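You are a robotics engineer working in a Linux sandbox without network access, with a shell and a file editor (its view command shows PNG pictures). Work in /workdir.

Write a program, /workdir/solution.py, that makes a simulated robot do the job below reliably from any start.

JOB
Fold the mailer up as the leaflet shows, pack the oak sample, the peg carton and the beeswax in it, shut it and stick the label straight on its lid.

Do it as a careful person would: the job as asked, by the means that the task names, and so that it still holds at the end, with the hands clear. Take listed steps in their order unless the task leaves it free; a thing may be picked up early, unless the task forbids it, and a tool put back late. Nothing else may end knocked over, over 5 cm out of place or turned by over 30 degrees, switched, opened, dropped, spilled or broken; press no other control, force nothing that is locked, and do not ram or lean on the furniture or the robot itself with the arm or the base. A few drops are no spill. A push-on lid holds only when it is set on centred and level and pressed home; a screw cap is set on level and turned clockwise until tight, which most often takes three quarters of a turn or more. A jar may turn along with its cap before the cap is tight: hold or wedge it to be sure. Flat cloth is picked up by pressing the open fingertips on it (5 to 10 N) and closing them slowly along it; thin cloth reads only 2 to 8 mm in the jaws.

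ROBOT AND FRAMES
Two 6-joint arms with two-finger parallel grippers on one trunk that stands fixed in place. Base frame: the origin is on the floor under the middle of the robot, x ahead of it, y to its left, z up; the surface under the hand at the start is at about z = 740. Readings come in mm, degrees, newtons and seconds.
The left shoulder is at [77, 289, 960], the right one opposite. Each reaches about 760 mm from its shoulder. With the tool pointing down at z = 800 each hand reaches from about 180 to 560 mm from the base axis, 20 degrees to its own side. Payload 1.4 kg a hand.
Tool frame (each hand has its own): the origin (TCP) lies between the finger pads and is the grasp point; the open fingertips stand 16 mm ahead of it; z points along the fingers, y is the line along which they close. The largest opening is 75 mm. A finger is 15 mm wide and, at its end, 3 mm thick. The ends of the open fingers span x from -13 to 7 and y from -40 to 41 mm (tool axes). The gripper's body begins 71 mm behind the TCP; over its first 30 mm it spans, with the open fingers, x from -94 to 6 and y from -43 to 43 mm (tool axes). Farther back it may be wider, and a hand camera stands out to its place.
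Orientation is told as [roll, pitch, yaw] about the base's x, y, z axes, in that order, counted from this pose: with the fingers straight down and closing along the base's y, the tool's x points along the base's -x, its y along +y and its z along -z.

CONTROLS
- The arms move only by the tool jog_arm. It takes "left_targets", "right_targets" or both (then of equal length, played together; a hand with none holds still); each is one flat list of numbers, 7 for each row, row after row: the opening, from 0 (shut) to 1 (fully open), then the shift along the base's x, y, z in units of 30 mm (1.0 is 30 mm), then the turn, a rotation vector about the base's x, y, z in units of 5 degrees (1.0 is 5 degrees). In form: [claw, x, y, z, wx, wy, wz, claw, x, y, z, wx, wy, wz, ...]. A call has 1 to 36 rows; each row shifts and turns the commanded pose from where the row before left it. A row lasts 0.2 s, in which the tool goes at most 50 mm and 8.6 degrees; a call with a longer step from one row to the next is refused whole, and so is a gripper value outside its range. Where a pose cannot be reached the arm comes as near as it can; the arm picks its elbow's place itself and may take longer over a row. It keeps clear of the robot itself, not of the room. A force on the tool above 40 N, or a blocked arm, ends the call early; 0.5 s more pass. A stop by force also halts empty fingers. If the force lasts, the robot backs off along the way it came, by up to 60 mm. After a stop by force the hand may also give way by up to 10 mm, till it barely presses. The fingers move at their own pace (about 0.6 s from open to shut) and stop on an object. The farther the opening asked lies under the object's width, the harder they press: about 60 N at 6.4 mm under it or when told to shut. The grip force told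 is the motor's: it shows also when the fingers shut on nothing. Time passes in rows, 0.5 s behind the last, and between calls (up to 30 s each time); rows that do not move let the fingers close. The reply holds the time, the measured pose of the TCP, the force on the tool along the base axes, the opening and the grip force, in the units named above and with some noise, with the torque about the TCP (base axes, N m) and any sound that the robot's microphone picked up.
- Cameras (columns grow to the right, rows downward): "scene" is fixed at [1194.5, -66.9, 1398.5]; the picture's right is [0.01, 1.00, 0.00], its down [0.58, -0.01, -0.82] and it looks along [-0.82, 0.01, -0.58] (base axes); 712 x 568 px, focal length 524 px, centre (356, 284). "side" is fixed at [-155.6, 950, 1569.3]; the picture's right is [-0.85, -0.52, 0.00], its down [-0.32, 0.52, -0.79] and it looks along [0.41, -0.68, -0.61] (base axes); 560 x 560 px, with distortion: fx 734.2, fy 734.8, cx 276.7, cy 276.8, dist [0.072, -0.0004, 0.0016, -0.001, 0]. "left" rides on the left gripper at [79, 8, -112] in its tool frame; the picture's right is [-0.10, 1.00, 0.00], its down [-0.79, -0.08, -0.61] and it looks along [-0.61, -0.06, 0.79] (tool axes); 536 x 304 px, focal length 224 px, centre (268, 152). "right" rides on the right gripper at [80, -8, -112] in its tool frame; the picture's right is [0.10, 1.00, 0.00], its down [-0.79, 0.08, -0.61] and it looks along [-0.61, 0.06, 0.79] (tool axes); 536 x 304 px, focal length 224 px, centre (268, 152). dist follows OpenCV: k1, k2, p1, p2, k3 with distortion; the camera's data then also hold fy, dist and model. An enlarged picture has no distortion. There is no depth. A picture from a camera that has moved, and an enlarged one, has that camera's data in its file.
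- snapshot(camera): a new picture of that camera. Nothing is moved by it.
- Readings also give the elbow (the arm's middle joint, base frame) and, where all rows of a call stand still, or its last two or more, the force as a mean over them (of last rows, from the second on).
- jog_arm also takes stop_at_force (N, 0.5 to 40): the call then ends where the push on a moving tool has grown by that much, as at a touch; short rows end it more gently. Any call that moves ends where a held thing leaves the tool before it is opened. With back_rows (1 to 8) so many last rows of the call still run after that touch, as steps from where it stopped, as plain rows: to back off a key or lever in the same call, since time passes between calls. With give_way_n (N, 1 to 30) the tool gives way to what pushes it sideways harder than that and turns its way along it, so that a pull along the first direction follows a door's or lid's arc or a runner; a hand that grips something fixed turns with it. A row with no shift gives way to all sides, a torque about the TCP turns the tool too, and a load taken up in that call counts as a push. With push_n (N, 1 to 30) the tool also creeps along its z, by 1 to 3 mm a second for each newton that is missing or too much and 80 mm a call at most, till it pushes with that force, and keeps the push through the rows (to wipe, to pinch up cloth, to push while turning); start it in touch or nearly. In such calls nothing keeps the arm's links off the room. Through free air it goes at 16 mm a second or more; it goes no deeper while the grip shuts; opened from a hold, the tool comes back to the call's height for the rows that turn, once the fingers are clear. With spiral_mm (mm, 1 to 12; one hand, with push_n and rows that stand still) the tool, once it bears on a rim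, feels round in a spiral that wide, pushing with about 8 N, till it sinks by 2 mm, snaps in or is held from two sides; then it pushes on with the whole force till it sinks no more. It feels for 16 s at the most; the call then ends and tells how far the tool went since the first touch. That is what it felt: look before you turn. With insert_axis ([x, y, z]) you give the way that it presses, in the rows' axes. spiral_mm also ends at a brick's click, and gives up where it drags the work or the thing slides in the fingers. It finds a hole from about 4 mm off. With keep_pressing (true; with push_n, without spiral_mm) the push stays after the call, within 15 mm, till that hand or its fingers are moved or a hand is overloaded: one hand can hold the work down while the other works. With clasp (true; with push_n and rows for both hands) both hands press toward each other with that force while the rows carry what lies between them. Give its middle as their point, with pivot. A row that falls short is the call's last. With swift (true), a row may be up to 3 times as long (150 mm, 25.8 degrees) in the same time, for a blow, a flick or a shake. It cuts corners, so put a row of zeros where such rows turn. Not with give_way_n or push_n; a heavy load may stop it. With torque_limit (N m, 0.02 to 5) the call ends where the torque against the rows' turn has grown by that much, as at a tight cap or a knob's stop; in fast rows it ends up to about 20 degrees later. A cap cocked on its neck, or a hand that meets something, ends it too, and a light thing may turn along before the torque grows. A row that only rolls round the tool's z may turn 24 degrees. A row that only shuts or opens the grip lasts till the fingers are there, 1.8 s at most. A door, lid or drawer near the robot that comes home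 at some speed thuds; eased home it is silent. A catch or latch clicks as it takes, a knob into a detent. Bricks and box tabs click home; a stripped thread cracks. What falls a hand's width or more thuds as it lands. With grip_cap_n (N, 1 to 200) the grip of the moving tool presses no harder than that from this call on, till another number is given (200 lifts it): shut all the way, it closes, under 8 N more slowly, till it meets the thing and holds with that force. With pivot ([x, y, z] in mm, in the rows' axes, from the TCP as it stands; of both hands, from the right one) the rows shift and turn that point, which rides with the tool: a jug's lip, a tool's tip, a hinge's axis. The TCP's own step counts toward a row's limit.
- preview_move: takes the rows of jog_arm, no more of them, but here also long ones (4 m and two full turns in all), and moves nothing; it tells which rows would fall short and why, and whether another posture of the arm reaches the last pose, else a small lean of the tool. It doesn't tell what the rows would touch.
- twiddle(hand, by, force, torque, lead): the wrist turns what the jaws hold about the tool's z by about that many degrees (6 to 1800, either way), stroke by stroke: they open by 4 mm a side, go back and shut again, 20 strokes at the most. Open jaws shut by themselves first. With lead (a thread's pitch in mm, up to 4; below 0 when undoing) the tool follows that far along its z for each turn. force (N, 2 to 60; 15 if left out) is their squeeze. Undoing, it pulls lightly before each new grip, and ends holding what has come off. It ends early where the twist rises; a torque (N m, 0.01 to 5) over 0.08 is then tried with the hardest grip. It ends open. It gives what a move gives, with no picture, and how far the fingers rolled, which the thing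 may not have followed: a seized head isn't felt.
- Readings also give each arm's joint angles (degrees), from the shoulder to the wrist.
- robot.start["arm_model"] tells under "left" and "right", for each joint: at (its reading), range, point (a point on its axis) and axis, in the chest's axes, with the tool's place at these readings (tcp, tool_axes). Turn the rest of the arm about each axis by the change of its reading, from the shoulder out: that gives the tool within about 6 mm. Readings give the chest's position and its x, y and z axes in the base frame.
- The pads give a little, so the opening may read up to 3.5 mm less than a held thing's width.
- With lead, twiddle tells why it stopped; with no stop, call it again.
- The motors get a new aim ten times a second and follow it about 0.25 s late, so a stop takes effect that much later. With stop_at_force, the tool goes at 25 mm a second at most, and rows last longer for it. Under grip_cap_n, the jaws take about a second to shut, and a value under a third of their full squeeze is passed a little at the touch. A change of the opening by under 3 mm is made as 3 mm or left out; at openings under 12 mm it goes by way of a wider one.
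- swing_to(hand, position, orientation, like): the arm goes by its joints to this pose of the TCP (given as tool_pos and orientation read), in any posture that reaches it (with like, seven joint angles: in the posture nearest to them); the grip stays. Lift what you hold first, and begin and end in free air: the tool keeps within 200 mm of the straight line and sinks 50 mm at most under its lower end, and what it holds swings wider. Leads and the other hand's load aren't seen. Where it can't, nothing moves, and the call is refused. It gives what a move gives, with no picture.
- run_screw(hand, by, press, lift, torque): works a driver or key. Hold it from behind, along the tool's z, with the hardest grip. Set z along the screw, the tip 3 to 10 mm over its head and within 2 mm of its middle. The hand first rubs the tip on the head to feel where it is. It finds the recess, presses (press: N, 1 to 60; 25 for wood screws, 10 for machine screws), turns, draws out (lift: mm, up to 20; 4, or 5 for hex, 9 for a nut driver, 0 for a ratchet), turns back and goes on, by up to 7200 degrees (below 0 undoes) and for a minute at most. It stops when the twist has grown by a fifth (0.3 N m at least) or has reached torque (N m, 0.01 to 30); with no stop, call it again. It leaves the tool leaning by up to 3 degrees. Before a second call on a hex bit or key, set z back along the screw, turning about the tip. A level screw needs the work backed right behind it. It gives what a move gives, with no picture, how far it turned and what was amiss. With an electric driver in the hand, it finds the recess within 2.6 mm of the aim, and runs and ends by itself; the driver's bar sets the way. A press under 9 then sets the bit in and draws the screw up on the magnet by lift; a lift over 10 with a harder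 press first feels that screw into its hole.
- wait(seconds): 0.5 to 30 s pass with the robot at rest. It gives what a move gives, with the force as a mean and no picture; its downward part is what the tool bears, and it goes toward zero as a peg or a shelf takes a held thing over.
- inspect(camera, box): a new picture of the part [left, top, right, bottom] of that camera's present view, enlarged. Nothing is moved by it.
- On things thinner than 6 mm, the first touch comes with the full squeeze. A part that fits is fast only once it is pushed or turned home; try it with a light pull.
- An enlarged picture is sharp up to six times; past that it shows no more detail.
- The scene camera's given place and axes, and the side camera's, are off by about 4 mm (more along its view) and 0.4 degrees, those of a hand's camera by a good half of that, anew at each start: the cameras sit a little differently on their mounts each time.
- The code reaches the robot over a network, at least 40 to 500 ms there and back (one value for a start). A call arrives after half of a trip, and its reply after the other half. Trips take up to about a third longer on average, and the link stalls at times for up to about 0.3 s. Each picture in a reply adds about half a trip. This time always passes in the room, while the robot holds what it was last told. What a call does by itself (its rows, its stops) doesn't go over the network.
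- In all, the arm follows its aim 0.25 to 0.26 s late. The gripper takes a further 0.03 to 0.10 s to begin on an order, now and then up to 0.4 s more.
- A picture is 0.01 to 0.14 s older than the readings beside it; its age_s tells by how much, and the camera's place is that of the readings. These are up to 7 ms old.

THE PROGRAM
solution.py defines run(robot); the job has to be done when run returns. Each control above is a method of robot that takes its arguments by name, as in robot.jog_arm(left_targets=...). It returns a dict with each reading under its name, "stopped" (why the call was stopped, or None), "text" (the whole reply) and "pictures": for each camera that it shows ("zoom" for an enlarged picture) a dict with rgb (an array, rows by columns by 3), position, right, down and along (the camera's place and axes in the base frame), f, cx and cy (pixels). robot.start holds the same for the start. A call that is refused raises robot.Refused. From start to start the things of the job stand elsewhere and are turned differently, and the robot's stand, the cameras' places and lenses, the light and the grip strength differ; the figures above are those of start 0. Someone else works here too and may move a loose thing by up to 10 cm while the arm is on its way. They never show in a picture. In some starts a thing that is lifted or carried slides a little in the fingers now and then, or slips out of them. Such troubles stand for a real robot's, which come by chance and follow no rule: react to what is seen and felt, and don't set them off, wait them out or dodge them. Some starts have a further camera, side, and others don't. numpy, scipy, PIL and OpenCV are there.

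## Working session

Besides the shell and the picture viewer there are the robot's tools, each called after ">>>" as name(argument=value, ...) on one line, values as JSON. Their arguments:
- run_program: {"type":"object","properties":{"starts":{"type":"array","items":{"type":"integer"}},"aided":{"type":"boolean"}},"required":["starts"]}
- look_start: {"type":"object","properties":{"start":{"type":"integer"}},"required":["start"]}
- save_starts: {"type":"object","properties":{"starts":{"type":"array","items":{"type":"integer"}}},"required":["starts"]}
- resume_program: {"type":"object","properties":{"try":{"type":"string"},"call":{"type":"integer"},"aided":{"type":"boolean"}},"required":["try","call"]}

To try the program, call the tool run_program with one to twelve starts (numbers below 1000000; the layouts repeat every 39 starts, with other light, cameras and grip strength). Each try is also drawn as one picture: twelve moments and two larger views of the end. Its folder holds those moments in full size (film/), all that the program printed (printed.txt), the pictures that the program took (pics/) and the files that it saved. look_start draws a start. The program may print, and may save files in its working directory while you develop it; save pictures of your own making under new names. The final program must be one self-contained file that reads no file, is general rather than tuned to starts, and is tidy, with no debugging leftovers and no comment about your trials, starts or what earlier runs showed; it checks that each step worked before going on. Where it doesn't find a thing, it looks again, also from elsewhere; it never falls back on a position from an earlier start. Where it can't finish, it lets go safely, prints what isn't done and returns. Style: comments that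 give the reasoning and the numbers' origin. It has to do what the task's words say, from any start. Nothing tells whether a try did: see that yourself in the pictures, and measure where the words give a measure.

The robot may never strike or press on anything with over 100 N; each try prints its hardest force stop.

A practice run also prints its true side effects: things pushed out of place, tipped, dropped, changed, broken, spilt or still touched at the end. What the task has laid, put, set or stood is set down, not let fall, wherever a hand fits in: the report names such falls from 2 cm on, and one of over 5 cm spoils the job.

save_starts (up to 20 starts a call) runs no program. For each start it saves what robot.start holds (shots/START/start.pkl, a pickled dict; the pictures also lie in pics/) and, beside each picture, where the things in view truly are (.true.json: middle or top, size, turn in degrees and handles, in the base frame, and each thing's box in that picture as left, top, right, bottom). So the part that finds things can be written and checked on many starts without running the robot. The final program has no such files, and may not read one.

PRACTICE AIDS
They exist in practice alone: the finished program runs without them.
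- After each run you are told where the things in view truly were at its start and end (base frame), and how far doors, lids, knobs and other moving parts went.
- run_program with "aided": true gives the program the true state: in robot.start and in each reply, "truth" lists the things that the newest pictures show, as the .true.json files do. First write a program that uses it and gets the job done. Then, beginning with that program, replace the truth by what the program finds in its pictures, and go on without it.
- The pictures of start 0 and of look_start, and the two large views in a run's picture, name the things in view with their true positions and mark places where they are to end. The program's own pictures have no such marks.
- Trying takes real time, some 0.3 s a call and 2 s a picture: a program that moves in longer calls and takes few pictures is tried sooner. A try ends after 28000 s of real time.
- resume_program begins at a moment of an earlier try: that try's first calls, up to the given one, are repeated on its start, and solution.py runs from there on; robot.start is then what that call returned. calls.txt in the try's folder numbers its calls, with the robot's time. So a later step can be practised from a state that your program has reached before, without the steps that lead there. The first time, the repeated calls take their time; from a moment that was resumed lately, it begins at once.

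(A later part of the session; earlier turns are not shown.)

```bash
cd /workdir; cat src/e_work.py src/g_fold.py src/y_dev.py src/z_exp.py
```

```text
# ---------------------------------------------------------------- folding

def hinge(crease, angle):
    _, at, axis, _ = PANELS[crease]
    return spin(axis, angle, at)


def steps(first, last, size=14):
    return np.linspace(first, last, int(abs(last - first) / size) + 2)


def blend(x, knots, *rows):
    """Each row's value at x, of values told at the knots."""
    return [np.interp(x, knots, row) for row in rows]


OTHER = {"left": "right", "right": "left"}
NOTHING = np.zeros(3)
PARKED = aim((200, -10, 100), 0, (20, 0), OPEN)


class Worker(Rig):
    """Moves about the mailer. All are told in its frame, as for the right hand; the left mirrors them."""

    def placed(self, hand, aims):
        return [(a.mirrored() if hand == "left" else a).moved(self.world.floor()) for a in aims]

    def own(self, hand):
        """The hand's last aim, as the moves tell it."""
        last = self.arms[hand].aim.moved(inverse(self.world.floor()))
        return last.mirrored() if hand == "left" else last

    def angle(self, crease):
        return self.world.angles()[crease]

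    def panel(self, hand, name, changed=()):
        """A panel's frame as the hand's moves tell it, with some creases at other angles than now."""
        angles = {crease.replace(hand, "right") if hand in crease else crease.replace("right", "left"): angle
                  for crease, angle in self.world.angles().items()}
        return panel_frames(np.eye(4), {**angles, **dict(changed)})[name]

    def move(self, hand, *aims, **options):
        self.go(**options, **{hand: self.placed(hand, aims)})

    def press(self, hand, *aims, speed=50, rest=0, **options):
        return self.play({hand: self.placed(hand, aims)}, speed, rest, **options)

    def park(self, *hands):
        paths = {}
        for hand in hands:
            now = self.own(hand).but(force=NOTHING)
            height = apply(now.tool, now.at)[2]
            paths[hand] = self.placed(hand, [now.moved(shift(z=max(105 - height, 0))), PARKED])
        self.go(**paths)
        for hand in hands:
            if self.arms[hand].adrift:
                self.anchor(hand)

    def survey(self, ranges=(), slid=3, cameras=HANDS):
        """Looks how the mailer lies; `ranges` tell between which angles the creases that were worked on may be."""
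        world, views = self.world, [self.view(name) for name in cameras]
        ranges = dict(ranges)
        choices = {world.index(crease): steps(*span, 2.5) for crease, span in ranges.items()}
        if slid > 5:
            choices.update({index: world.x[index] + np.linspace(-1, 1, 15) * reach
                            for index, reach in zip(world.at["mailer"], (slid, slid, slid / 3))})
        world.search(views, choices)
        for crease in ranges:
            world.expect(crease, self.angle(crease), 4)
        world.loosen(slid, slid / 3)
        return world.fit(views)

    def hold(self, hand, spot, camera, lean, width=0, force=22):
        """Presses the mailer on the table with the fingertips."""
        down = touch((*spot, CARD), -Z, camera, lean, width)
        self.move(hand, down.moved(shift(z=105)), down.moved(shift(z=6)))
        self.press(hand, down, down.but(force=-force * Z), speed=70)

    def let_go(self, hand):
        self.press(hand, self.own(hand).but(force=NOTHING), speed=100)
        self.park(hand)


# ---------------------------------------------------------------- folding

TOWARD = {"back": 1, "front": -1}


# A point on the cut edge of each panel that has to come up off the table.
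EDGES = {"back ear": (144, 88), "front ear": (144, -88), "outer": (235.3, 0)}


class Folder(Pusher):
    def pad(self, hand, crease, angle, lean, overlap=0.0, along=0.0, across=0.0):
        """The outer finger's pad on the cut edge of an ear or side flap."""
        frame = self.panel(hand, "right " + crease, {"right " + crease: angle})
        return hooked(frame, EDGES[crease], -X, -90, (lean, 0), (0, -16, 16.3), overlap, along, across, 32)

    def gap(self, hand, crease):
        return apply(self.panel(hand, "right " + crease), (*EDGES[crease], 0))[2]

    def pry(self, hand, crease):
        """Lifts a flat panel's edge by the pad's friction, so that the crease keeps it some millimetres up."""
        top, roll = (21, 1.15) if crease == "outer" else (25, 0.9)
        over = self.pad(hand, crease, 0, 8).but(40).moved(shift(-0.5, 0, 5))
        self.move(hand, over.moved(shift(z=100)), over.moved(shift(z=18)), within=2)
        for _ in range(5):
            self.survey({f"{hand} {crease}": (0, 15)}, 1)
            if self.gap(hand, crease) > 4.5:
                return
            self.move(hand, over, speed=60, within=1)
            self.press(hand, over.moved(shift(z=-5)).but(force=-3 * Z), speed=25, rest=1)
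            self.press(hand, self.pad(hand, crease, 0, 8).but(force=(-3.5, 0, -1)), speed=30, rest=1); self.show("edge", hand)
            path = [self.pad(hand, crease, a, 8 + roll * a, 0, 3.5, 1.2) for a in steps(0, top, 5)[1:]]
            self.press(hand, *path, speed=60); self.show("pried", hand)
            self.move(hand, path[-1].but(40, NOTHING).moved(shift(12)), over.moved(shift(6, 0, 18)))
        raise Hindered(f"the {hand} {crease} did not come up")

    def turn_up(self, hand, crease, top):
        """Takes a pried edge on the pad and turns the panel; from 35 degrees on the fingertip slips down behind it."""
        rest, overlap = self.angle(f"{hand} {crease}"), min(self.gap(hand, crease) - 1, 9)

        def pad(angle, *forces):
            lean, deeper = np.interp(angle, (10, 60), (10, 27)), np.interp(angle, (35, 70), (overlap, 10))
            return self.pad(hand, crease, angle, lean, deeper, *forces)

        self.move(hand, pad(rest).but(40).moved(shift(2, 0, 20)), pad(rest).but(40).moved(shift(2)), speed=80, within=1.5)
        self.press(hand, pad(rest).but(force=-3.5 * X), speed=30, rest=1); self.show("edge", hand)
        self.press(hand, *[pad(a, np.interp(a, (30, 75), (3.5, 0)), 1.2) for a in steps(rest, top, 10)[1:]], speed=70)
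        if top > 160:
            self.press(hand, pad(top, 0, 4), rest=1)
        self.show("top", hand)
        back = [pad(a) for a in steps(top, 0.55 * top - 14, 25)]
        self.press(hand, *back, back[-1].moved(shift(15)), speed=170)
        self.park(hand)
        self.survey({f"{hand} {crease}": (0, 100)})

    def prefold(self, hand, crease, top):
        holds = {"back ear": ((70, 37), 0, (30, -2)), "front ear": ((76, -39), 0, (33, 2)), "outer": ((25, 0), -90, (15, 0))}
        self.hold(OTHER[hand], *holds[crease])
        for _ in range(3):
            self.pry(hand, crease)
            self.turn_up(hand, crease, top)
            if self.angle(f"{hand} {crease}") > 0.4 * top - 5:
                break
        self.let_go(OTHER[hand])

    def pinching(self, wall, angle, lean, width=0.0, press=0.0, turn=0.0):
        """The jaws round the corner of an ear; they push toward the wall's crease (`press`) and round it (`turn`)."""
        s = TOWARD[wall]
        point = apply(hinge(wall, angle), (88.5, s * 106, 44.5))
        radius = unit((point - (0, s * 59, CARD / 2)) * (0, 1, 1))
        return aim(point, -90, (0, lean), width, turn * np.cross(s * X, radius) - press * radius, (0, 0, 10))

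    def pinch(self, hand, around, grip):
        around = around.but(34, NOTHING)
        self.move(hand, around.moved(shift(0, -20, 70)), around, within=2)
        self.press(hand, around.but(0), rest=9, grip_cap_n=grip); self.show("pinched", hand)

    def unpinch(self, hand):
        loose = self.own(hand).but(force=NOTHING)
        self.press(hand, loose, speed=100)
        self.press(hand, loose.but(30), rest=2, grip_cap_n=200)
        self.move(hand, loose.but(30).moved(shift(0, -30, 40)))
        self.park(hand)

    def raise_front(self, hand, leans):
        """Sets the front wall upright by its ear, which turns between jaws that barely press."""
        rest = self.angle("front")

        def pinching(angle):
            turn = np.interp(angle, (rest - 10, 10 + 1.8 * rest), (0, 5.5))
            return self.pinching("front", angle, np.interp(angle, (rest, 91), leans), 0, 0, turn)

        self.pinch(hand, pinching(rest), 3)
        for a, b in zip(np.linspace(rest, 95, 4), np.linspace(rest, 95, 4)[1:]):
            self.press(hand, *[pinching(x) for x in steps(a, b, 10)], speed=60); self.show(f"front {b:.0f}", hand)
        self.press(hand, pinching(95).moved(shift(z=-6)).but(force=-12 * Z), rest=1); self.show("up", hand)

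    def crease_front(self, hand):
        self.hold(OTHER[hand], (11, -3), -85, (30, -3), force=25)
        self.raise_front(hand, (-8, 12))
        self.unpinch(hand)
        self.let_go(OTHER[hand])
        self.survey({"front": (0, 90)}, 6)

    def stroke(self, first, angle, force, torque=300.0):
        """A firm grip on a back ear, taken at the wall's angle `first`, that has turned with the wall."""
        hand = self.pinching("back", first, -6).moved(hinge("back", angle - first))
        return Aim(hand.tool, 0, -force * Z, apply(inverse(hand.tool), (88.5, 59 - torque / force, 0)))

    def raise_back(self, hand, first, last):
        self.pinch(hand, self.pinching("back", first, -6), 200)
        if first:
            self.press(hand, self.stroke(first, first, 4, 150), speed=60)
            self.unpinch(OTHER[hand]); self.show("took over", hand)
        self.press(hand, *[self.stroke(first, a, np.interp(a, (30, 90), (4, 10))) for a in steps(first, last, 8)[1:]], speed=50, rest=1)
        self.show(f"back {last}", hand)
        self.survey({"back": (last - 15, last + 5)}, 8)

    def bend_lid_back(self, hand):
        def pushing(angle, force):
            frame = self.panel(hand, "lid", {"lid": angle})
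            return touch(apply(frame, (68, 215, CARD)), -frame[:3, 2], -34, (16, -26), 0, -force * frame[:3, 2])

        near = pushing(0, 0).moved(shift(y=-20))
        self.move(hand, near.moved(shift(60, -30, 20)), near)
        self.press(hand, *[pushing(a, 2) for a in steps(0, -66)], speed=80, rest=1); self.show("bent", hand, OTHER[hand])
        self.press(hand, *[pushing(a, 0) for a in steps(-66, -15)], near, near.moved(shift(60, -30, 0)), speed=170)
        self.park(hand)
        self.survey({"lid": (-50, 5), "back": (50, 70)}, 6)

    def astride(self, tilt, force=0.0):
        """The open fingers on the top edges of both ears, or with a tilt on the back one alone."""
        level = aim((88.5, 0, 66.7), 0, (self.ASTRIDE, 0), 65, at=(-0.7, 0, 16.3))
        tilted = level.moved(spin(-X, tilt, (0, 35, 66.7)))
        return Aim(tilted.tool, 65, -force * Z, (-0.7, -35 if tilt else -3, 16.3))

    ASTRIDE = 20

    def close_walls(self, hand):
        other = OTHER[hand]
        down = self.astride(9)
        self.move(other, down.moved(shift(20, -10, 50)), down.moved(shift(z=8)), within=1.5)
        self.press(other, down, self.astride(9, 16), speed=40, rest=1); self.show("landed", other)
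        self.unpinch(hand); self.show("alone", other)
        self.survey({"back": (60, 95), "lid": (-60, 0)}, 4)
        self.raise_front(hand, (-24, -14))
        self.press(other, self.astride(0, 22), speed=30, rest=1); self.show("both", other)
        self.unpinch(hand); self.show("alone", other)
        self.survey({"back": (60, 95), "front": (40, 95), "lid": (-60, 0)}, 4)

    def rolled(self, hand, outer, top, inner):
        return self.panel(hand, "right inner", {"right outer": outer, "right top": top, "right inner": inner})

    def roll_side(self, hand):
        def pushing(outer, top, inner, force):
            frame = self.rolled(hand, outer, top, inner)
            lean = blend(top + inner, (0, 66, 90, 180), (24, 20, 20, 0), (-6, -18, -18, -8))
            point = apply(frame, (np.interp(inner, (0, 90), (221, 211)), -19, 0))
            width = OPEN if top < 90 else (np.interp(inner, (60, 90), (101, 96)) - point[0]) / cos(lean[0])
            return touch(point, frame[:3, 2], -90, lean, width, force * frame[:3, 2], 1)

        def lifting(outer, force):
            width = np.interp(outer, (45, 90), (10, OPEN))
            return hooked(self.rolled(hand, outer, 0, 0), (235.3, -12), -X, -90, (24, -6), (0, width / 2 + 4.5, 16.3), 14,
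                          force * np.interp(outer, (40, 75), (1.5, 0)), force, width)

        rest = self.angle(hand + " outer")
        near = lifting(rest, 0).moved(shift(10))
        self.move(hand, near.moved(shift(10, 0, 40)), near, within=2)
        self.press(hand, *[lifting(a, np.interp(a, (rest, 85), (0.5, 1.3))) for a in steps(rest, 90)], speed=70); self.show("upright", hand)
        self.press(hand, *[pushing(90, a, 0, 2.5) for a in steps(15, 90)], speed=70); self.show("level", hand)
        self.press(hand, *[pushing(90, 90, a, 3) for a in steps(0, 45, 10)[1:]], speed=50); self.show("45", hand)
        self.press(hand, *[pushing(90, 90, a, np.interp(a, (45, 80), (3, 0))) for a in steps(45, 90, 10)[1:]], speed=50); self.show("90", hand)
        shut = aim((89.7, -19, 27), -90, (0, -8), 0, -3 * Z)
        self.press(hand, shut, rest=4); self.show("pinched", hand)
        self.press(hand, shut.but(32, NOTHING), rest=3); self.show("opened", hand)
        self.move(hand, shut.but(32, NOTHING).moved(shift(0, -15, 70)))
        self.park(hand)
        self.survey({hand + " outer": (40, 95), hand + " top": (40, 95), hand + " inner": (30, 95)})


import pickle, os, copy, time, traceback, glob, re
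np.set_printoptions(precision=1, suppress=True, linewidth=200)
FAKE = os.environ.get('V'); NUMBER = int(FAKE or re.findall(r'start(\d+)', os.getcwd())[-1])
class Stub:
    def __init__(s, robot, start): s.robot, s.start = robot, start
    def __getattr__(s, k): return getattr(s.robot, k)
TOP = globals().get('Packer', Folder)
class Dev(TOP):
    def __init__(s, robot):
        s.n = 0; s.tr = {}; s.fits = []; s.out = open('log.txt', 'a'); s.clock = 0; s.done = None; s.fresh = []; c = None; now = robot.start
        if now['clock'] > 1:
            f = min(glob.glob(f'/workdir/ckpt/{NUMBER}_*.pkl'), key=lambda f: (round(abs(float(f[:-4].split('_')[-1]) - now['clock']), 1), -os.path.getmtime(f)))
            c = pickle.load(open(f, 'rb')); robot = Stub(robot, c['start']); s.say('resumed', f, now['clock'])
        s.upd(robot.start); s.cams = {k: View(v) for k, v in robot.start['pictures'].items() if k not in HANDS}
        super().__init__(robot)
        if c:
            s.__dict__.update(c['dev']); s.world.__dict__.update(c['world'])
            for h, a in s.arms.items():
                a.__dict__.update(c[h]); a.aim = Aim(**c[h + 'aim']); a.read(now)
        fit = s.world.fit
        def logged(views, *a, **o):
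            w = s.world; x, P = w.x.copy(), w.P.copy(); g = fit(views, *a, **o); vs = []
            for v in views:
                v = copy.copy(v); v.rgb = v.rgb.clip(0, 255).astype(np.uint8); vs.append(v.__dict__)
            s.fits.append(dict(n=s.n, views=vs, x0=x, P0=P, x=w.x.copy(), mounts=w.mounts, truth={k: s.tr[k] for k in s.fresh}))
            if s.done: s.say(f'   look {s.n} {g[0]}/{g[1]}', w.x[w.at['mailer']], ' '.join(f'{s.short(k)}={a:.0f}' for k, a in w.angles().items() if abs(a) > 1.5), '|', s.state())
            return g
        s.world.fit = logged
    def checkpoint(s, name):
        s.done = name
        if FAKE: return
        s.call('wait', seconds=0.5)
        c = dict(start=s.robot.start, dev={k: v for k, v in s.__dict__.items() if k in ('n', 'tr', 'done') + KEEP}, world={k: v for k, v in s.world.__dict__.items() if k not in ('chains', 'fit')})
        for h, a in s.arms.items(): c[h] = {k: v for k, v in a.__dict__.items() if k not in ('world', 'chain', 'aim')}; c[h + 'aim'] = a.aim.__dict__
        pickle.dump(c, open(f'/workdir/ckpt/{NUMBER}_{name}_{s.clock}.pkl', 'wb')); s.say(f'== {name} done at call {s.n} t={s.clock:.0f}')
    def upd(s, r):
        for t in r.get('truth', []): s.tr[t['name']] = t
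        if 'truth' in r: s.fresh = [t['name'] for t in r['truth']]
        s.clock = r.get('clock', s.clock)
        if 'left_grip_force' in r: s.last = r
    def call(s, tool, **a):
        r = super().call(tool, **a); s.n += 1; s.upd(r)
        if tool in ('jog_arm', 'swing_to', 'wait'):
            extra = [l for l in r['text'].split('\n') if not any(l.startswith(k) for k in ('clock', 'left_', 'right_', 'chest', 'left joints allow', 'right joints allow', 'stops so far'))]
            if extra: s.say('  ', s.n, extra)
        return r
    def say(s, *a): print(*a, file=s.out, flush=True)
    def short(s, k): return ''.join(w[0] for w in k.split()) if ' ' in k else k[:2]
    def now(s, k, default=0): return s.tr.get('mailer ' + k, {}).get('now', default)
    def zoom(s, name, P, half):
        v = s.cams[name]; p = v.project(P); h = half * v.f[0] / v.depth(P)
        return s.call('inspect', camera=name, box=[int(p[0] - h), int(p[1] - h), int(p[0] + h), int(p[1] + h)])
    def peek(s, half=200):
        for n in s.cams: s.zoom(n, s.world.floor()[:3, 3] + (0, 0, 50), half)
    def state(s):
        m = s.tr.get('mailer')
        return ("M=%.0f,%.0f,%.0f,%.0f,%.0f " % (*m['centre'], m['yaw'], m['tilt']) if 'mailer' in s.fresh else '') + ' '.join(s.short(n[7:]) + f"={s.tr[n]['now']:.0f}" for n in s.fresh if abs(s.tr[n].get('now', 0)) >= 1.5)
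    def show(s, tag, *hs):
        B = inverse(s.world.floor()); out = f"{s.n} t={s.clock:.0f} {tag}:"
        for h in hs:
            a = s.arms[h]; p = apply(B @ a.tool(), a.aim.at)
            out += f" {h[0]} {np.round(p).astype(int)} err{np.round(p - apply(B @ a.aim.tool, a.aim.at)).astype(int)} w{a.width:.0f} g{s.last[h + '_grip_force']:.0f} F{np.round(B[:3, :3] @ a.force).astype(int)}"
        s.say(out, s.state())
    def outlines(s, low, tall):
        out = []
        for n, t in s.tr.items():
            if n in ('oak sample', 'peg carton', 'beeswax', 'label'):
                a, b = (120, 125) if n == 'label' else t['size'][:2]
                out.append((flat(t['centre']) + heading(t['yaw']) * (np.array([a + b * 1j, a - b * 1j, -a - b * 1j, -a + b * 1j]) / 2 + (28j if n == 'label' else 0)), tall if n == 'label' else low))
        return out
    def save(s):
        pickle.dump(dict(start={k: v for k, v in s.robot.start.items() if k != 'pictures'}, fits=s.fits), open('log.pkl', 'wb'))
KEEP = ()
def run(robot):
    d = Dev(robot); todo = stages(d); names = [n for n, _ in todo]
    try:
        for name, step in todo[names.index(d.done) + 1 if d.done else 0:]:
            step(); d.checkpoint(name)
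    except Exception: print(traceback.format_exc())
    d.save()
def calibrate(d):
    w = d.world; m = d.tr['mailer']; w.reset(w.at['mailer'], [*m['centre'][:2], m['yaw']], [1, 1, .5])
    for h in HANDS: w.fit([d.view(h, d.robot.start['pictures'][h])], (30, 30, 20, 20, 12, 8, 5, 3, 2, 2))
    B = shift(*w.floor()[:3, 3]) @ spin(Z, -90)
    for (u, v, z), cam, lean in (((140, 20, 130), -80, (0, 0)), ((130, -30, 90), -40, (25, -12)), ((130, 20, 100), 0, (5, 0)), ((120, 0, 70), 0, (25, 0))):
        d.go(left=[aim((-u, v, z), -180 - cam, (-lean[0], lean[1]), OPEN).moved(B)], right=[aim((u, v, z), cam, lean, OPEN).moved(B)])
        d.look('left', 'right', reaches=(20, 12, 8, 5, 3, 2, 2))
    d.park(*HANDS)
def place(x, y, yaw): return shift(x, y, TABLE) @ spin(Z, yaw)
def stages(d):
    def fake(**k):
        if FAKE:
            for c, a in k.items(): d.world.expect(c.replace('_', ' '), a, 1)
    if FAKE:
        pry, up = d.pry, d.turn_up
        d.pry = lambda h, c: (d.world.expect(f'{h} {c}', 0, 1), setattr(d, 'survey', lambda *a, n=[0]: (n.append(0), len(n) > 2 and d.world.expect(f'{h} {c}', 4 if c == 'outer' else 8, 1))), pry(h, c), delattr(d, 'survey'))
        d.turn_up = lambda h, c, t: (up(h, c, t), d.world.expect(f'{h} {c}', .55 * t - 4, 1))
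    Y0 = {7: 28}.get(NUMBER, 15)
    return [('cal', lambda: calibrate(d)),
            ('place', lambda: (d.bring([(392, y, -92) for y in (Y0, Y0 + 6)], 12), d.park(*HANDS))),
            ('rbe', lambda: d.prefold('right', 'back ear', 174)),
            ('rfe', lambda: d.prefold('right', 'front ear', 174)),
            ('lbe', lambda: d.prefold('left', 'back ear', 174)),
            ('lfe', lambda: d.prefold('left', 'front ear', 174)),
            ('ro', lambda: d.prefold('right', 'outer', 80)),
            ('lo', lambda: d.prefold('left', 'outer', 80)),
            ('front', lambda: (d.crease_front('right'), fake(front=46))),
            ('back1', lambda: (d.raise_back('right', 0, 32), fake(back=32))),
            ('back2', lambda: (d.raise_back('left', d.angle('back'), 63), fake(back=62))),
            ('lid', lambda: (d.bend_lid_back('right'), fake(lid=-33))),
            ('back3', lambda: (d.raise_back('right', d.angle('back'), 94), fake(back=91))),
            ('walls', lambda: (d.close_walls('right'), fake(front=91))),
            ('rroll', lambda: (d.roll_side('right'), fake(right_outer=90, right_top=90, right_inner=90), d.peek())),
            ]
```

```bash
cd /workdir; cat src/b_see.py src/c_world.py
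```

```text
# ---------------------------------------------------------------- pictures

def balanced(rgb):
    """Takes out a camera's colour cast: the wooden table gets 0.68 of its red as blue, the card 2.2 times."""
    red, green, blue = rgb[::3, ::3].reshape(-1, 3).T + 1
    tints = []
    for ratio, kind in ((0.68, (red > 1.2 * blue) & (red > 70) & (green > 0.75 * red) & (green < 0.97 * red)),
                        (2.2, (blue > 1.65 * red) & (blue > 55) & (green > 1.25 * red))):
        if kind.mean() > 0.03:
            tints.append(np.median(blue[kind] / red[kind]) / ratio)
    tint = np.clip(np.mean(tints), 0.8, 1.25) if tints else 1.0
    return rgb * np.float32([tint ** 0.5, 1, tint ** -0.5])


class View:
    """A picture with its camera."""

    def __init__(self, picture):
        self.rgb = balanced(np.asarray(picture["rgb"]).astype(np.float32))
        axes = np.array([picture["right"], picture["down"], picture["along"]], float).T
        self.told = pose(Rotation.from_matrix(axes).as_matrix(), picture["position"])
        self.camera = self.told
        self.f = np.array([picture["f"], picture.get("fy", picture["f"])])
        self.centre = np.array([picture["cx"], picture["cy"]]) - 0.5
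        self.dist = picture.get("dist")
        self.size = np.array(self.rgb.shape[1::-1])

    def project(self, points):
        d = apply(inverse(self.camera), points)
        xy = d[..., :2] / np.maximum(d[..., 2:], 1e-3)
        if self.dist is not None:
            k1, k2, p1, p2, k3 = self.dist
            x, y = xy[..., 0], xy[..., 1]
            r2 = np.minimum(x * x + y * y, 2.0)
            k = 1 + r2 * (k1 + r2 * (k2 + r2 * k3))
            xy = np.stack([x * k + 2 * p1 * x * y + p2 * (r2 + 2 * x * x),
                           y * k + 2 * p2 * x * y + p1 * (r2 + 2 * y * y)], -1)
        return xy * self.f + self.centre

    def depth(self, points):
        return (np.asarray(points, float) - self.camera[:3, 3]) @ self.camera[:3, 2]

    def shows(self, points, margin=0):
        p = self.project(points)
        return (self.depth(points) > 30) & np.all((p >= margin) & (p <= self.size - 1 - margin), -1)


def pick(image, pixels):
    """The image's values at a table of pixels; not a number outside of it."""
    p = np.clip(pixels, -99, 9999).astype(np.float32)
    return cv2.remap(image, p[..., 0], p[..., 1], cv2.INTER_LINEAR,
                     borderMode=cv2.BORDER_CONSTANT, borderValue=(np.nan,) * 3)


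def robust_step(J, misses, width, prior, start):
    """Least squares that pays little heed to misses far over `width`; `prior` pulls start + step to zero."""
    step = np.zeros(len(start))
    for _ in range(6):
        weight = 1 / (1 + ((misses - J @ step) / width) ** 2) ** 2 / (2 * width) ** 2
        information = J.T @ (J * weight[:, None]) + prior
        step = np.linalg.solve(information, J.T @ (weight * misses) - prior @ start)
    return step, information


def nominal_mount(hand):
    s = 1 if hand == "left" else -1
    axes = [[-0.0975 * s, 0.9952, 0], [-0.7871, -0.077 * s, -0.612], [-0.6091, -0.0597 * s, 0.7908]]
    return pose(Rotation.from_matrix(np.array(axes).T).as_matrix(), (79.5, 7.75 * s, -111.35))


# A finger's outline as its camera sees it, in tool axes with y counted from the pad.
FINGER_BACK = [(6, y, z) for y, z in ((2.67, 14), (3.01, 12), (3.35, 10), (3.89, 7), (4.42, 4), (5.14, 0), (5.84, -4),
                                      (6.55, -8), (7.51, -12), (9.15, -16), (10.83, -20), (12.51, -24), (14.18, -28))]
FINGER_PAD = [(x, 0, z) for x, z in ((-8.12, 13), (-9.93, 11), (-12.52, 8), (-16.12, 4), (-19.13, 0), (-21.68, -4),
                                     (-24.24, -8), (-26.82, -12), (-29.42, -16), (-31.94, -20))]
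FINGER_END = [(6, 1.5, 15.49)]


def find_mount(view, hand):
    """Where the camera truly sits in the tool's frame, from the outline of the dark, fully open fingers."""
    nominal = nominal_mount(hand)
    bright = view.rgb.max(2)
    lines = [(np.array(line) + 37.5 * Y) * (1, s, 1) for s in (1, -1) for line in (FINGER_BACK, FINGER_PAD, FINGER_END)]
    view.camera = nominal
    normals = []
    for line, sense in zip(lines, (1, -1, 0, -1, 1, 0)):
        across = np.gradient(view.project(line), axis=0)[:, ::-1] * (1, -1) if sense else np.array([[0, -1.0]])
        normals += [unit(a) * (sense * np.sign(a[0]) or 1) for a in across]
    points, normals = np.concatenate(lines), np.array(normals)

    def pixels(error):
        view.camera = nudge(error, nominal[:3, 3]) @ nominal
        return view.project(points)

    error = np.zeros(6)
    for reach in (14, 12, 8, 4, 2):
        p = pixels(error)
        steps = np.arange(-reach - 3, reach + 3.1, 0.5)
        line = pick(bright, p[:, None] + normals[:, None] * steps[:, None])
        rise = line[:, 4:] - line[:, :-4]
        contrast = rise / (line[:, :-4] + 15)
        near = contrast[:, 3:-3].argmax(1)[:, None] + np.arange(7)
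        weight = np.maximum(np.take_along_axis(rise, near, 1), 1e-3) ** 2
        misses = (weight * steps[near + 2]).sum(1) / weight.sum(1)
        J = np.stack([((pixels(error + e / 20) - p) * normals).sum(1) * 20 for e in np.eye(6)], 1)
        clear = contrast.max(1) > 0.15
        error = error + robust_step(J[clear], misses[clear], reach / 8,
                                    np.diag(np.array([3, 3, 3, 0.2, 0.2, 0.2]) ** -2), error)[0]
    return nudge(error, nominal[:3, 3]) @ nominal, np.mean(clear & (np.abs(misses) < 0.6))


def hand_mask(view, tool, width):
    """The part of a picture that a gripper covers."""
    mask = np.zeros(view.size[::-1], np.uint8)
    blade = np.array([(7, -1, 17), (7, 4, 17), (-8, -1, 17), (7, 10, -12), (7, 31, -62), (-57, -1, -26), (7, -1, -62),
                      (-98, -1, -44), (-98, 28, -62), (-98, -1, -62)]) + width / 2 * Y
    body = [(x, y, z) for x in (7, -98) for y in (-56, 56) for z in (-60, -100)]
    for part in (blade, blade * (1, -1, 1), body):
        points = apply(tool, part)
        if view.depth(points).min() > 5:
            hull = cv2.convexHull(np.round(np.clip(view.project(points), -3000, 3000)).astype(np.int32))
            cv2.fillConvexPoly(mask, hull, 1)
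    return mask


def card_votes(view):
    """At half size: 1 where a view shows blue card, -1 where it shows wood, 0 where the robot may be in the way."""
    red, _, blue = cv2.resize(view.rgb, None, fx=0.5, fy=0.5, interpolation=cv2.INTER_AREA).transpose(2, 0, 1)
    return (blue > 1.45 * red + 3).astype(np.float32) - (red > 1.2 * blue + 3)


def silhouette(view, frames, shape):
    """The half-size pixels that the blank covers."""
    mask = np.zeros(shape, np.uint8)
    for name, frame in frames.items():
        corners = apply(frame, PANELS[name][3])
        if view.depth(corners).min() > 10:
            cv2.fillPoly(mask, [np.round(view.project(corners) * 4 - 2).astype(np.int32)], 1, shift=3)
    return mask


def first_card(frames, eye, points):
    """How far beyond each point the ray from the eye first meets the blank (mm; below 0 in front of it)."""
    nearest = np.full(len(points), np.inf)
    for k, frame in enumerate(frames.values()):
        back = inverse(frame)
        origin, rays = apply(back, eye), (points - eye) @ back[:3, :3].T
        t = (CARD / 2 - origin[2]) / np.where(np.abs(rays[:, 2]) < 1e-6, 1e-6, rays[:, 2])
        hit = (t > 0) & (owner_at(origin + rays * t[:, None]) == k + 1)
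        nearest[hit] = np.minimum(nearest[hit], t[hit])
    return (nearest - 1) * np.linalg.norm(points - eye, axis=1)


class Edges:
    """The blank's edges that a view should show, and where it does show them."""

    def __init__(self, view, frames, hidden):
        eye = view.camera[:3, 3]
        T = np.array(list(frames.values()))[EDGE_PANEL]
        middle = np.einsum("nij,nj->ni", T[:, :3, :3], EDGE_POINT) + T[:, :3, 3]
        out = np.einsum("nij,nj->ni", T[:, :3, :3], EDGE_NORMAL)
        sight = (eye - middle) / np.linalg.norm(eye - middle, axis=1, keepdims=True)
        facing = (sight * T[:, :3, 2]).sum(1)
        points = middle + T[:, :3, 2] * np.sign(facing)[:, None] * CARD / 2
        across = np.cross(np.cross(T[:, :3, 2], out), sight)
        across /= np.maximum(np.linalg.norm(across, axis=1, keepdims=True), 1e-9)
        across *= np.sign((across * out).sum(1))[:, None]
        scale = view.f[0] / np.maximum(view.depth(points), 1)
        # Against more card an edge shows only by its brown cut face, if that is over a pixel wide.
        gap = np.maximum(3.5, 2.5 / scale)[:, None]
        bare = np.isinf(first_card(frames, eye, points + across * gap))
        cut_width = -CARD * np.sign(facing) * (across * T[:, :3, 2]).sum(1) * scale
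        keep = view.shows(points, 4) & (np.abs(facing) > 0.17) & (first_card(frames, eye, points) > -4)
        keep &= bare | (EDGE_CUT & (cut_width > 1.2))
        pixels = view.project(points)
        ij = np.clip(np.round(pixels), 0, view.size - 1).astype(int)
        keep &= hidden[ij[:, 1], ij[:, 0]] == 0
        self.panel, self.points, self.bare = EDGE_PANEL[keep], points[keep], bare[keep]
        self.pixels = pixels[keep]
        along = view.project(self.points + np.cross(T[keep, :3, 2], out[keep]) / 10) - self.pixels
        normal = along[:, ::-1] * (1, -1) / np.maximum(np.linalg.norm(along, axis=1, keepdims=True), 1e-9)
        # Pixels along the normal for each millimetre that a point moves along x, y and z.
        slope = np.stack([((view.project(self.points + e / 10) - self.pixels) * normal).sum(1) * 10 for e in (X, Y, Z)], 1)
        sense = np.sign((slope * across[keep]).sum(1))[:, None]
        self.normal, self.scale = normal * sense, np.linalg.norm(slope, axis=1)
        self.across = slope * sense / self.scale[:, None]

    def search(self, view, reach):
        """For each point, how many mm outward the nearest end of the blue lies, and whether there is one in reach."""
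        n = int(min(self.scale.max() * reach, 100)) + 8
        steps = np.arange(-n, n + 1)
        line = pick(view.rgb, self.pixels[:, None] + self.normal[:, None] * steps[:, None])
        # Wood and cut edges have 0.68 of their red as blue, so this is near zero on both.
        blue = line[..., 2] - 0.68 * line[..., 0]
        card = line[..., 2] > 1.45 * line[..., 0] + 3
        warm = line[..., 0] > 1.12 * line[..., 2] + 2
        k = np.arange(3, len(steps) - 7)
        level = np.where(self.bare, 0.5, 0.62)[:, None] * (blue[:, k - 2] + blue[:, k - 3]) / 2
        edge = card[:, k - 2] & card[:, k - 3] & (blue[:, k] >= level) & (blue[:, k + 1] < level)
        # Grey beyond an edge is the robot in front of the card.
        edge &= np.where(self.bare[:, None], warm[:, k + 2] | warm[:, k + 4] | warm[:, k + 7],
                         warm[:, k + 1] | warm[:, k + 2] | card[:, k + 4] | card[:, k + 7])
        distance = np.where(edge, np.abs(steps[k] + 0.5), np.inf)
        best, rows = distance.argmin(1), np.arange(len(distance))
        a, b = blue[rows, k[best]], blue[rows, k[best] + 1]
        offset = steps[k[best]] + (a - level[rows, best]) / np.maximum(a - b, 1e-3)
        found = distance.min(1) < np.maximum(self.scale * reach, 2)
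        return np.where(found, offset, 0) / self.scale, found


# ---------------------------------------------------------------- what is known

class World:
    """A Kalman filter over the errors of both arms, the fixed cameras, the mailer's place and its creases."""

    def __init__(self, start):
        self.chains = {hand: Chain(start, hand) for hand in HANDS}
        spread = {"mailer": [30, 30, 10], "creases": [0.2] * len(CREASES)}
        for hand in HANDS:
            spread[hand, "joints"] = [1, 1.5, 1.5, 3, 3, 3]
            spread[hand, "base"] = [10, 10, 8, 0.7, 0.7, 0.7]
            spread[hand, "tool"] = [1, 1, 1]
            spread[hand, "sag"] = [0.15, 0.15, 0.2]
            spread[hand, "play"] = [0.04, 0.03, 0.03, 0.07, 0.07, 0.07]
            spread[hand, "drift"] = DRIFT
        for camera in ("scene", "side"):
            spread[camera] = [5, 5, 5, 0.4, 0.4, 0.4]
        ends = np.cumsum([len(s) for s in spread.values()])
        self.at = {key: np.arange(end - len(s), end) for (key, s), end in zip(spread.items(), ends)}
        self.x = np.zeros(ends[-1])
        self.P = np.diag(np.concatenate(list(spread.values())) ** 2.0)
        for hand in HANDS:
            self.x[self.at[hand, "sag"]] = (0.28, 0.1, 0.42)
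            self.x[self.at[hand, "play"]] = (-0.14, -0.02, 0, -0.03, -0.04, -0.08)
        self.mounts = {hand: nominal_mount(hand) for hand in HANDS}
        self.last_seen_at = {hand: self.chains[hand].at for hand in HANDS}

    def floor(self):
        x, y, yaw = self.x[self.at["mailer"]]
        return shift(x, y, TABLE) @ spin(Z, yaw)

    def angles(self):
        return dict(zip(CREASES, self.x[self.at["creases"]]))

    def frames(self):
        return panel_frames(self.floor(), self.angles())

    def reset(self, index, values, spread):
        self.x[index] = values
        self.P[index, :] = self.P[:, index] = 0
        self.P[index, index] = np.square(spread)

    def index(self, crease):
        return self.at["creases"][CREASES.index(crease)]

    def expect(self, crease, angle, spread):
        self.reset([self.index(crease)], angle, spread)

    def loosen(self, mm, degrees):
        """The mailer may have slid by about that much."""
        index = self.at["mailer"]
        self.P[index, index] += np.square([mm, mm, degrees])

    def sag(self, hand, q):
        """What each of the three pitch joints bears: the reach of the next joint's middle, in units of 250 mm."""
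        tool, points, axes = self.chains[hand].forward(q)
        middles = np.array([points[3], (points[3] + points[5]) / 2, (points[5] + tool[:3, 3]) / 2])
        return np.cross(middles - points[1:4], -Z) @ axes[1] / (250, 250, 100)

    def correction(self, hand, q, way):
        """The pose that carries the tool from where it is read to where it is."""
        chain, x, at = self.chains[hand], self.x, self.at
        error = x[at[hand, "joints"]] + x[at[hand, "drift"]] + x[at[hand, "play"]] * way
        error[1:4] += x[at[hand, "sag"]] * self.sag(hand, q)
        return (nudge(x[at[hand, "base"]], chain.points[0]) @ chain.forward(q + error)[0]
                @ shift(*x[at[hand, "tool"]]) @ inverse(chain.forward(q)[0]))

    def place(self, view):
        """Sets the view's camera; returns a point and how the camera moves about it with each unknown."""
        A = np.zeros((6, len(self.x)))
        if view.name not in HANDS:
            about = view.told[:3, 3]
            view.camera = nudge(self.x[self.at[view.name]], about) @ view.told
            A[:, self.at[view.name]] = np.eye(6)
            return about, A
        hand, chain = view.name, self.chains[view.name]
        tool = self.correction(hand, view.q, view.way) @ view.told @ inverse(nominal_mount(hand))
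        view.camera = tool @ self.mounts[hand]
        J = chain.jacobian(view.q)
        A[:, self.at[hand, "joints"]] = A[:, self.at[hand, "drift"]] = J
        A[:, self.at[hand, "sag"]] = J[:, 1:4] * self.sag(hand, view.q)
        A[:, self.at[hand, "play"]] = J * view.way
        A[:, self.at[hand, "base"]] = np.eye(6)
        A[:3, self.at[hand, "base"][3:]] = np.radians(np.cross(np.eye(3), tool[:3, 3] - chain.points[0])).T
        A[:3, self.at[hand, "tool"]] = tool[:3, :3]
        return tool[:3, 3], A

    def wander(self, hand, q):
        """The part of an arm's error that no model holds fades as the arm leaves the place where it was seen."""
        kept = 0.8 * np.exp(-np.linalg.norm(q - self.last_seen_at[hand]) / 60)
        index = self.at[hand, "drift"]
        self.x[index] *= kept
        self.P[index, :] *= kept
        self.P[:, index] *= kept
        self.P[index, index] += (1 - kept ** 2) * np.square(DRIFT)
        self.last_seen_at[hand] = q

    def misses(self, view, reach):
        """How far the view's edges lie from where they are expected, and how the unknowns move them."""
        about, A = self.place(view)
        frames = self.frames()
        edges = Edges(view, frames, view.hidden)
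        if len(edges.points) == 0:
            return edges, np.zeros((0, len(self.x))), np.zeros(0), np.zeros(0, bool)
        misses, found = edges.search(view, reach)
        points, across = edges.points, edges.across
        J = -np.hstack([across, np.radians(np.cross(points - about, across))]) @ A
        J[:, self.at["mailer"]] = np.c_[across[:, :2], np.radians(np.cross(points - frames["floor"][:3, 3], across)[:, 2])]
        for k, name in enumerate(CREASES):
            _, at, axis, _ = PANELS[name]
            rides = np.array([name in lineage(panel) for panel in PANELS])[edges.panel]
            moment = np.radians(np.cross(points - apply(frames[name], at), across)) @ frames[name][:3, :3] @ axis
            J[:, self.at["creases"][k]] = moment * rides
        return edges, J, misses, found

    def search(self, views, choices):
        """Tries each unknown's values (index -> values) in turn, and keeps those whose silhouette covers most card."""
        votes = [card_votes(view) for view in views]

        def score(index, value):
            self.x[index] = value
            frames = self.frames()
            return sum(cv2.mean(vote * silhouette(view, frames, vote.shape))[0] for view, vote in zip(views, votes))

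        for index, values in list(choices.items()) * min(len(choices), 3):
            # Of values that look alike, the one that was expected wins.
            values = sorted([self.x[index], *values], key=lambda value: abs(value - self.x[index]))
            self.x[index] = values[int(np.argmax([score(index, value) - 2e-6 * k for k, value in enumerate(values)]))]

    def fit(self, views, reaches=(12, 8, 5, 3, 2, 2)):
        """Moves the unknowns till the blank's edges lie on those in the views. Returns the share that does."""
        for view in views:
            if view.name in HANDS:
                self.wander(view.name, view.q)
        before, prior = self.x.copy(), np.linalg.inv(self.P)
        for reach in reaches:
            parts = [self.misses(view, reach) for view in views]
            J, misses, found = (np.concatenate([part[k] for part in parts]) for k in (1, 2, 3))
            step, information = robust_step(J[found], misses[found], reach / 3, prior, self.x - before)
            self.x = self.x + step
        self.P = np.linalg.inv(information)
        for view in views:
            self.place(view)
        good = found & (np.abs(misses - J @ step) < 1.2)
        return good.sum(), len(good)


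DRIFT = [0.08, 0.1, 0.1, 0.2, 0.2, 0.2]
```

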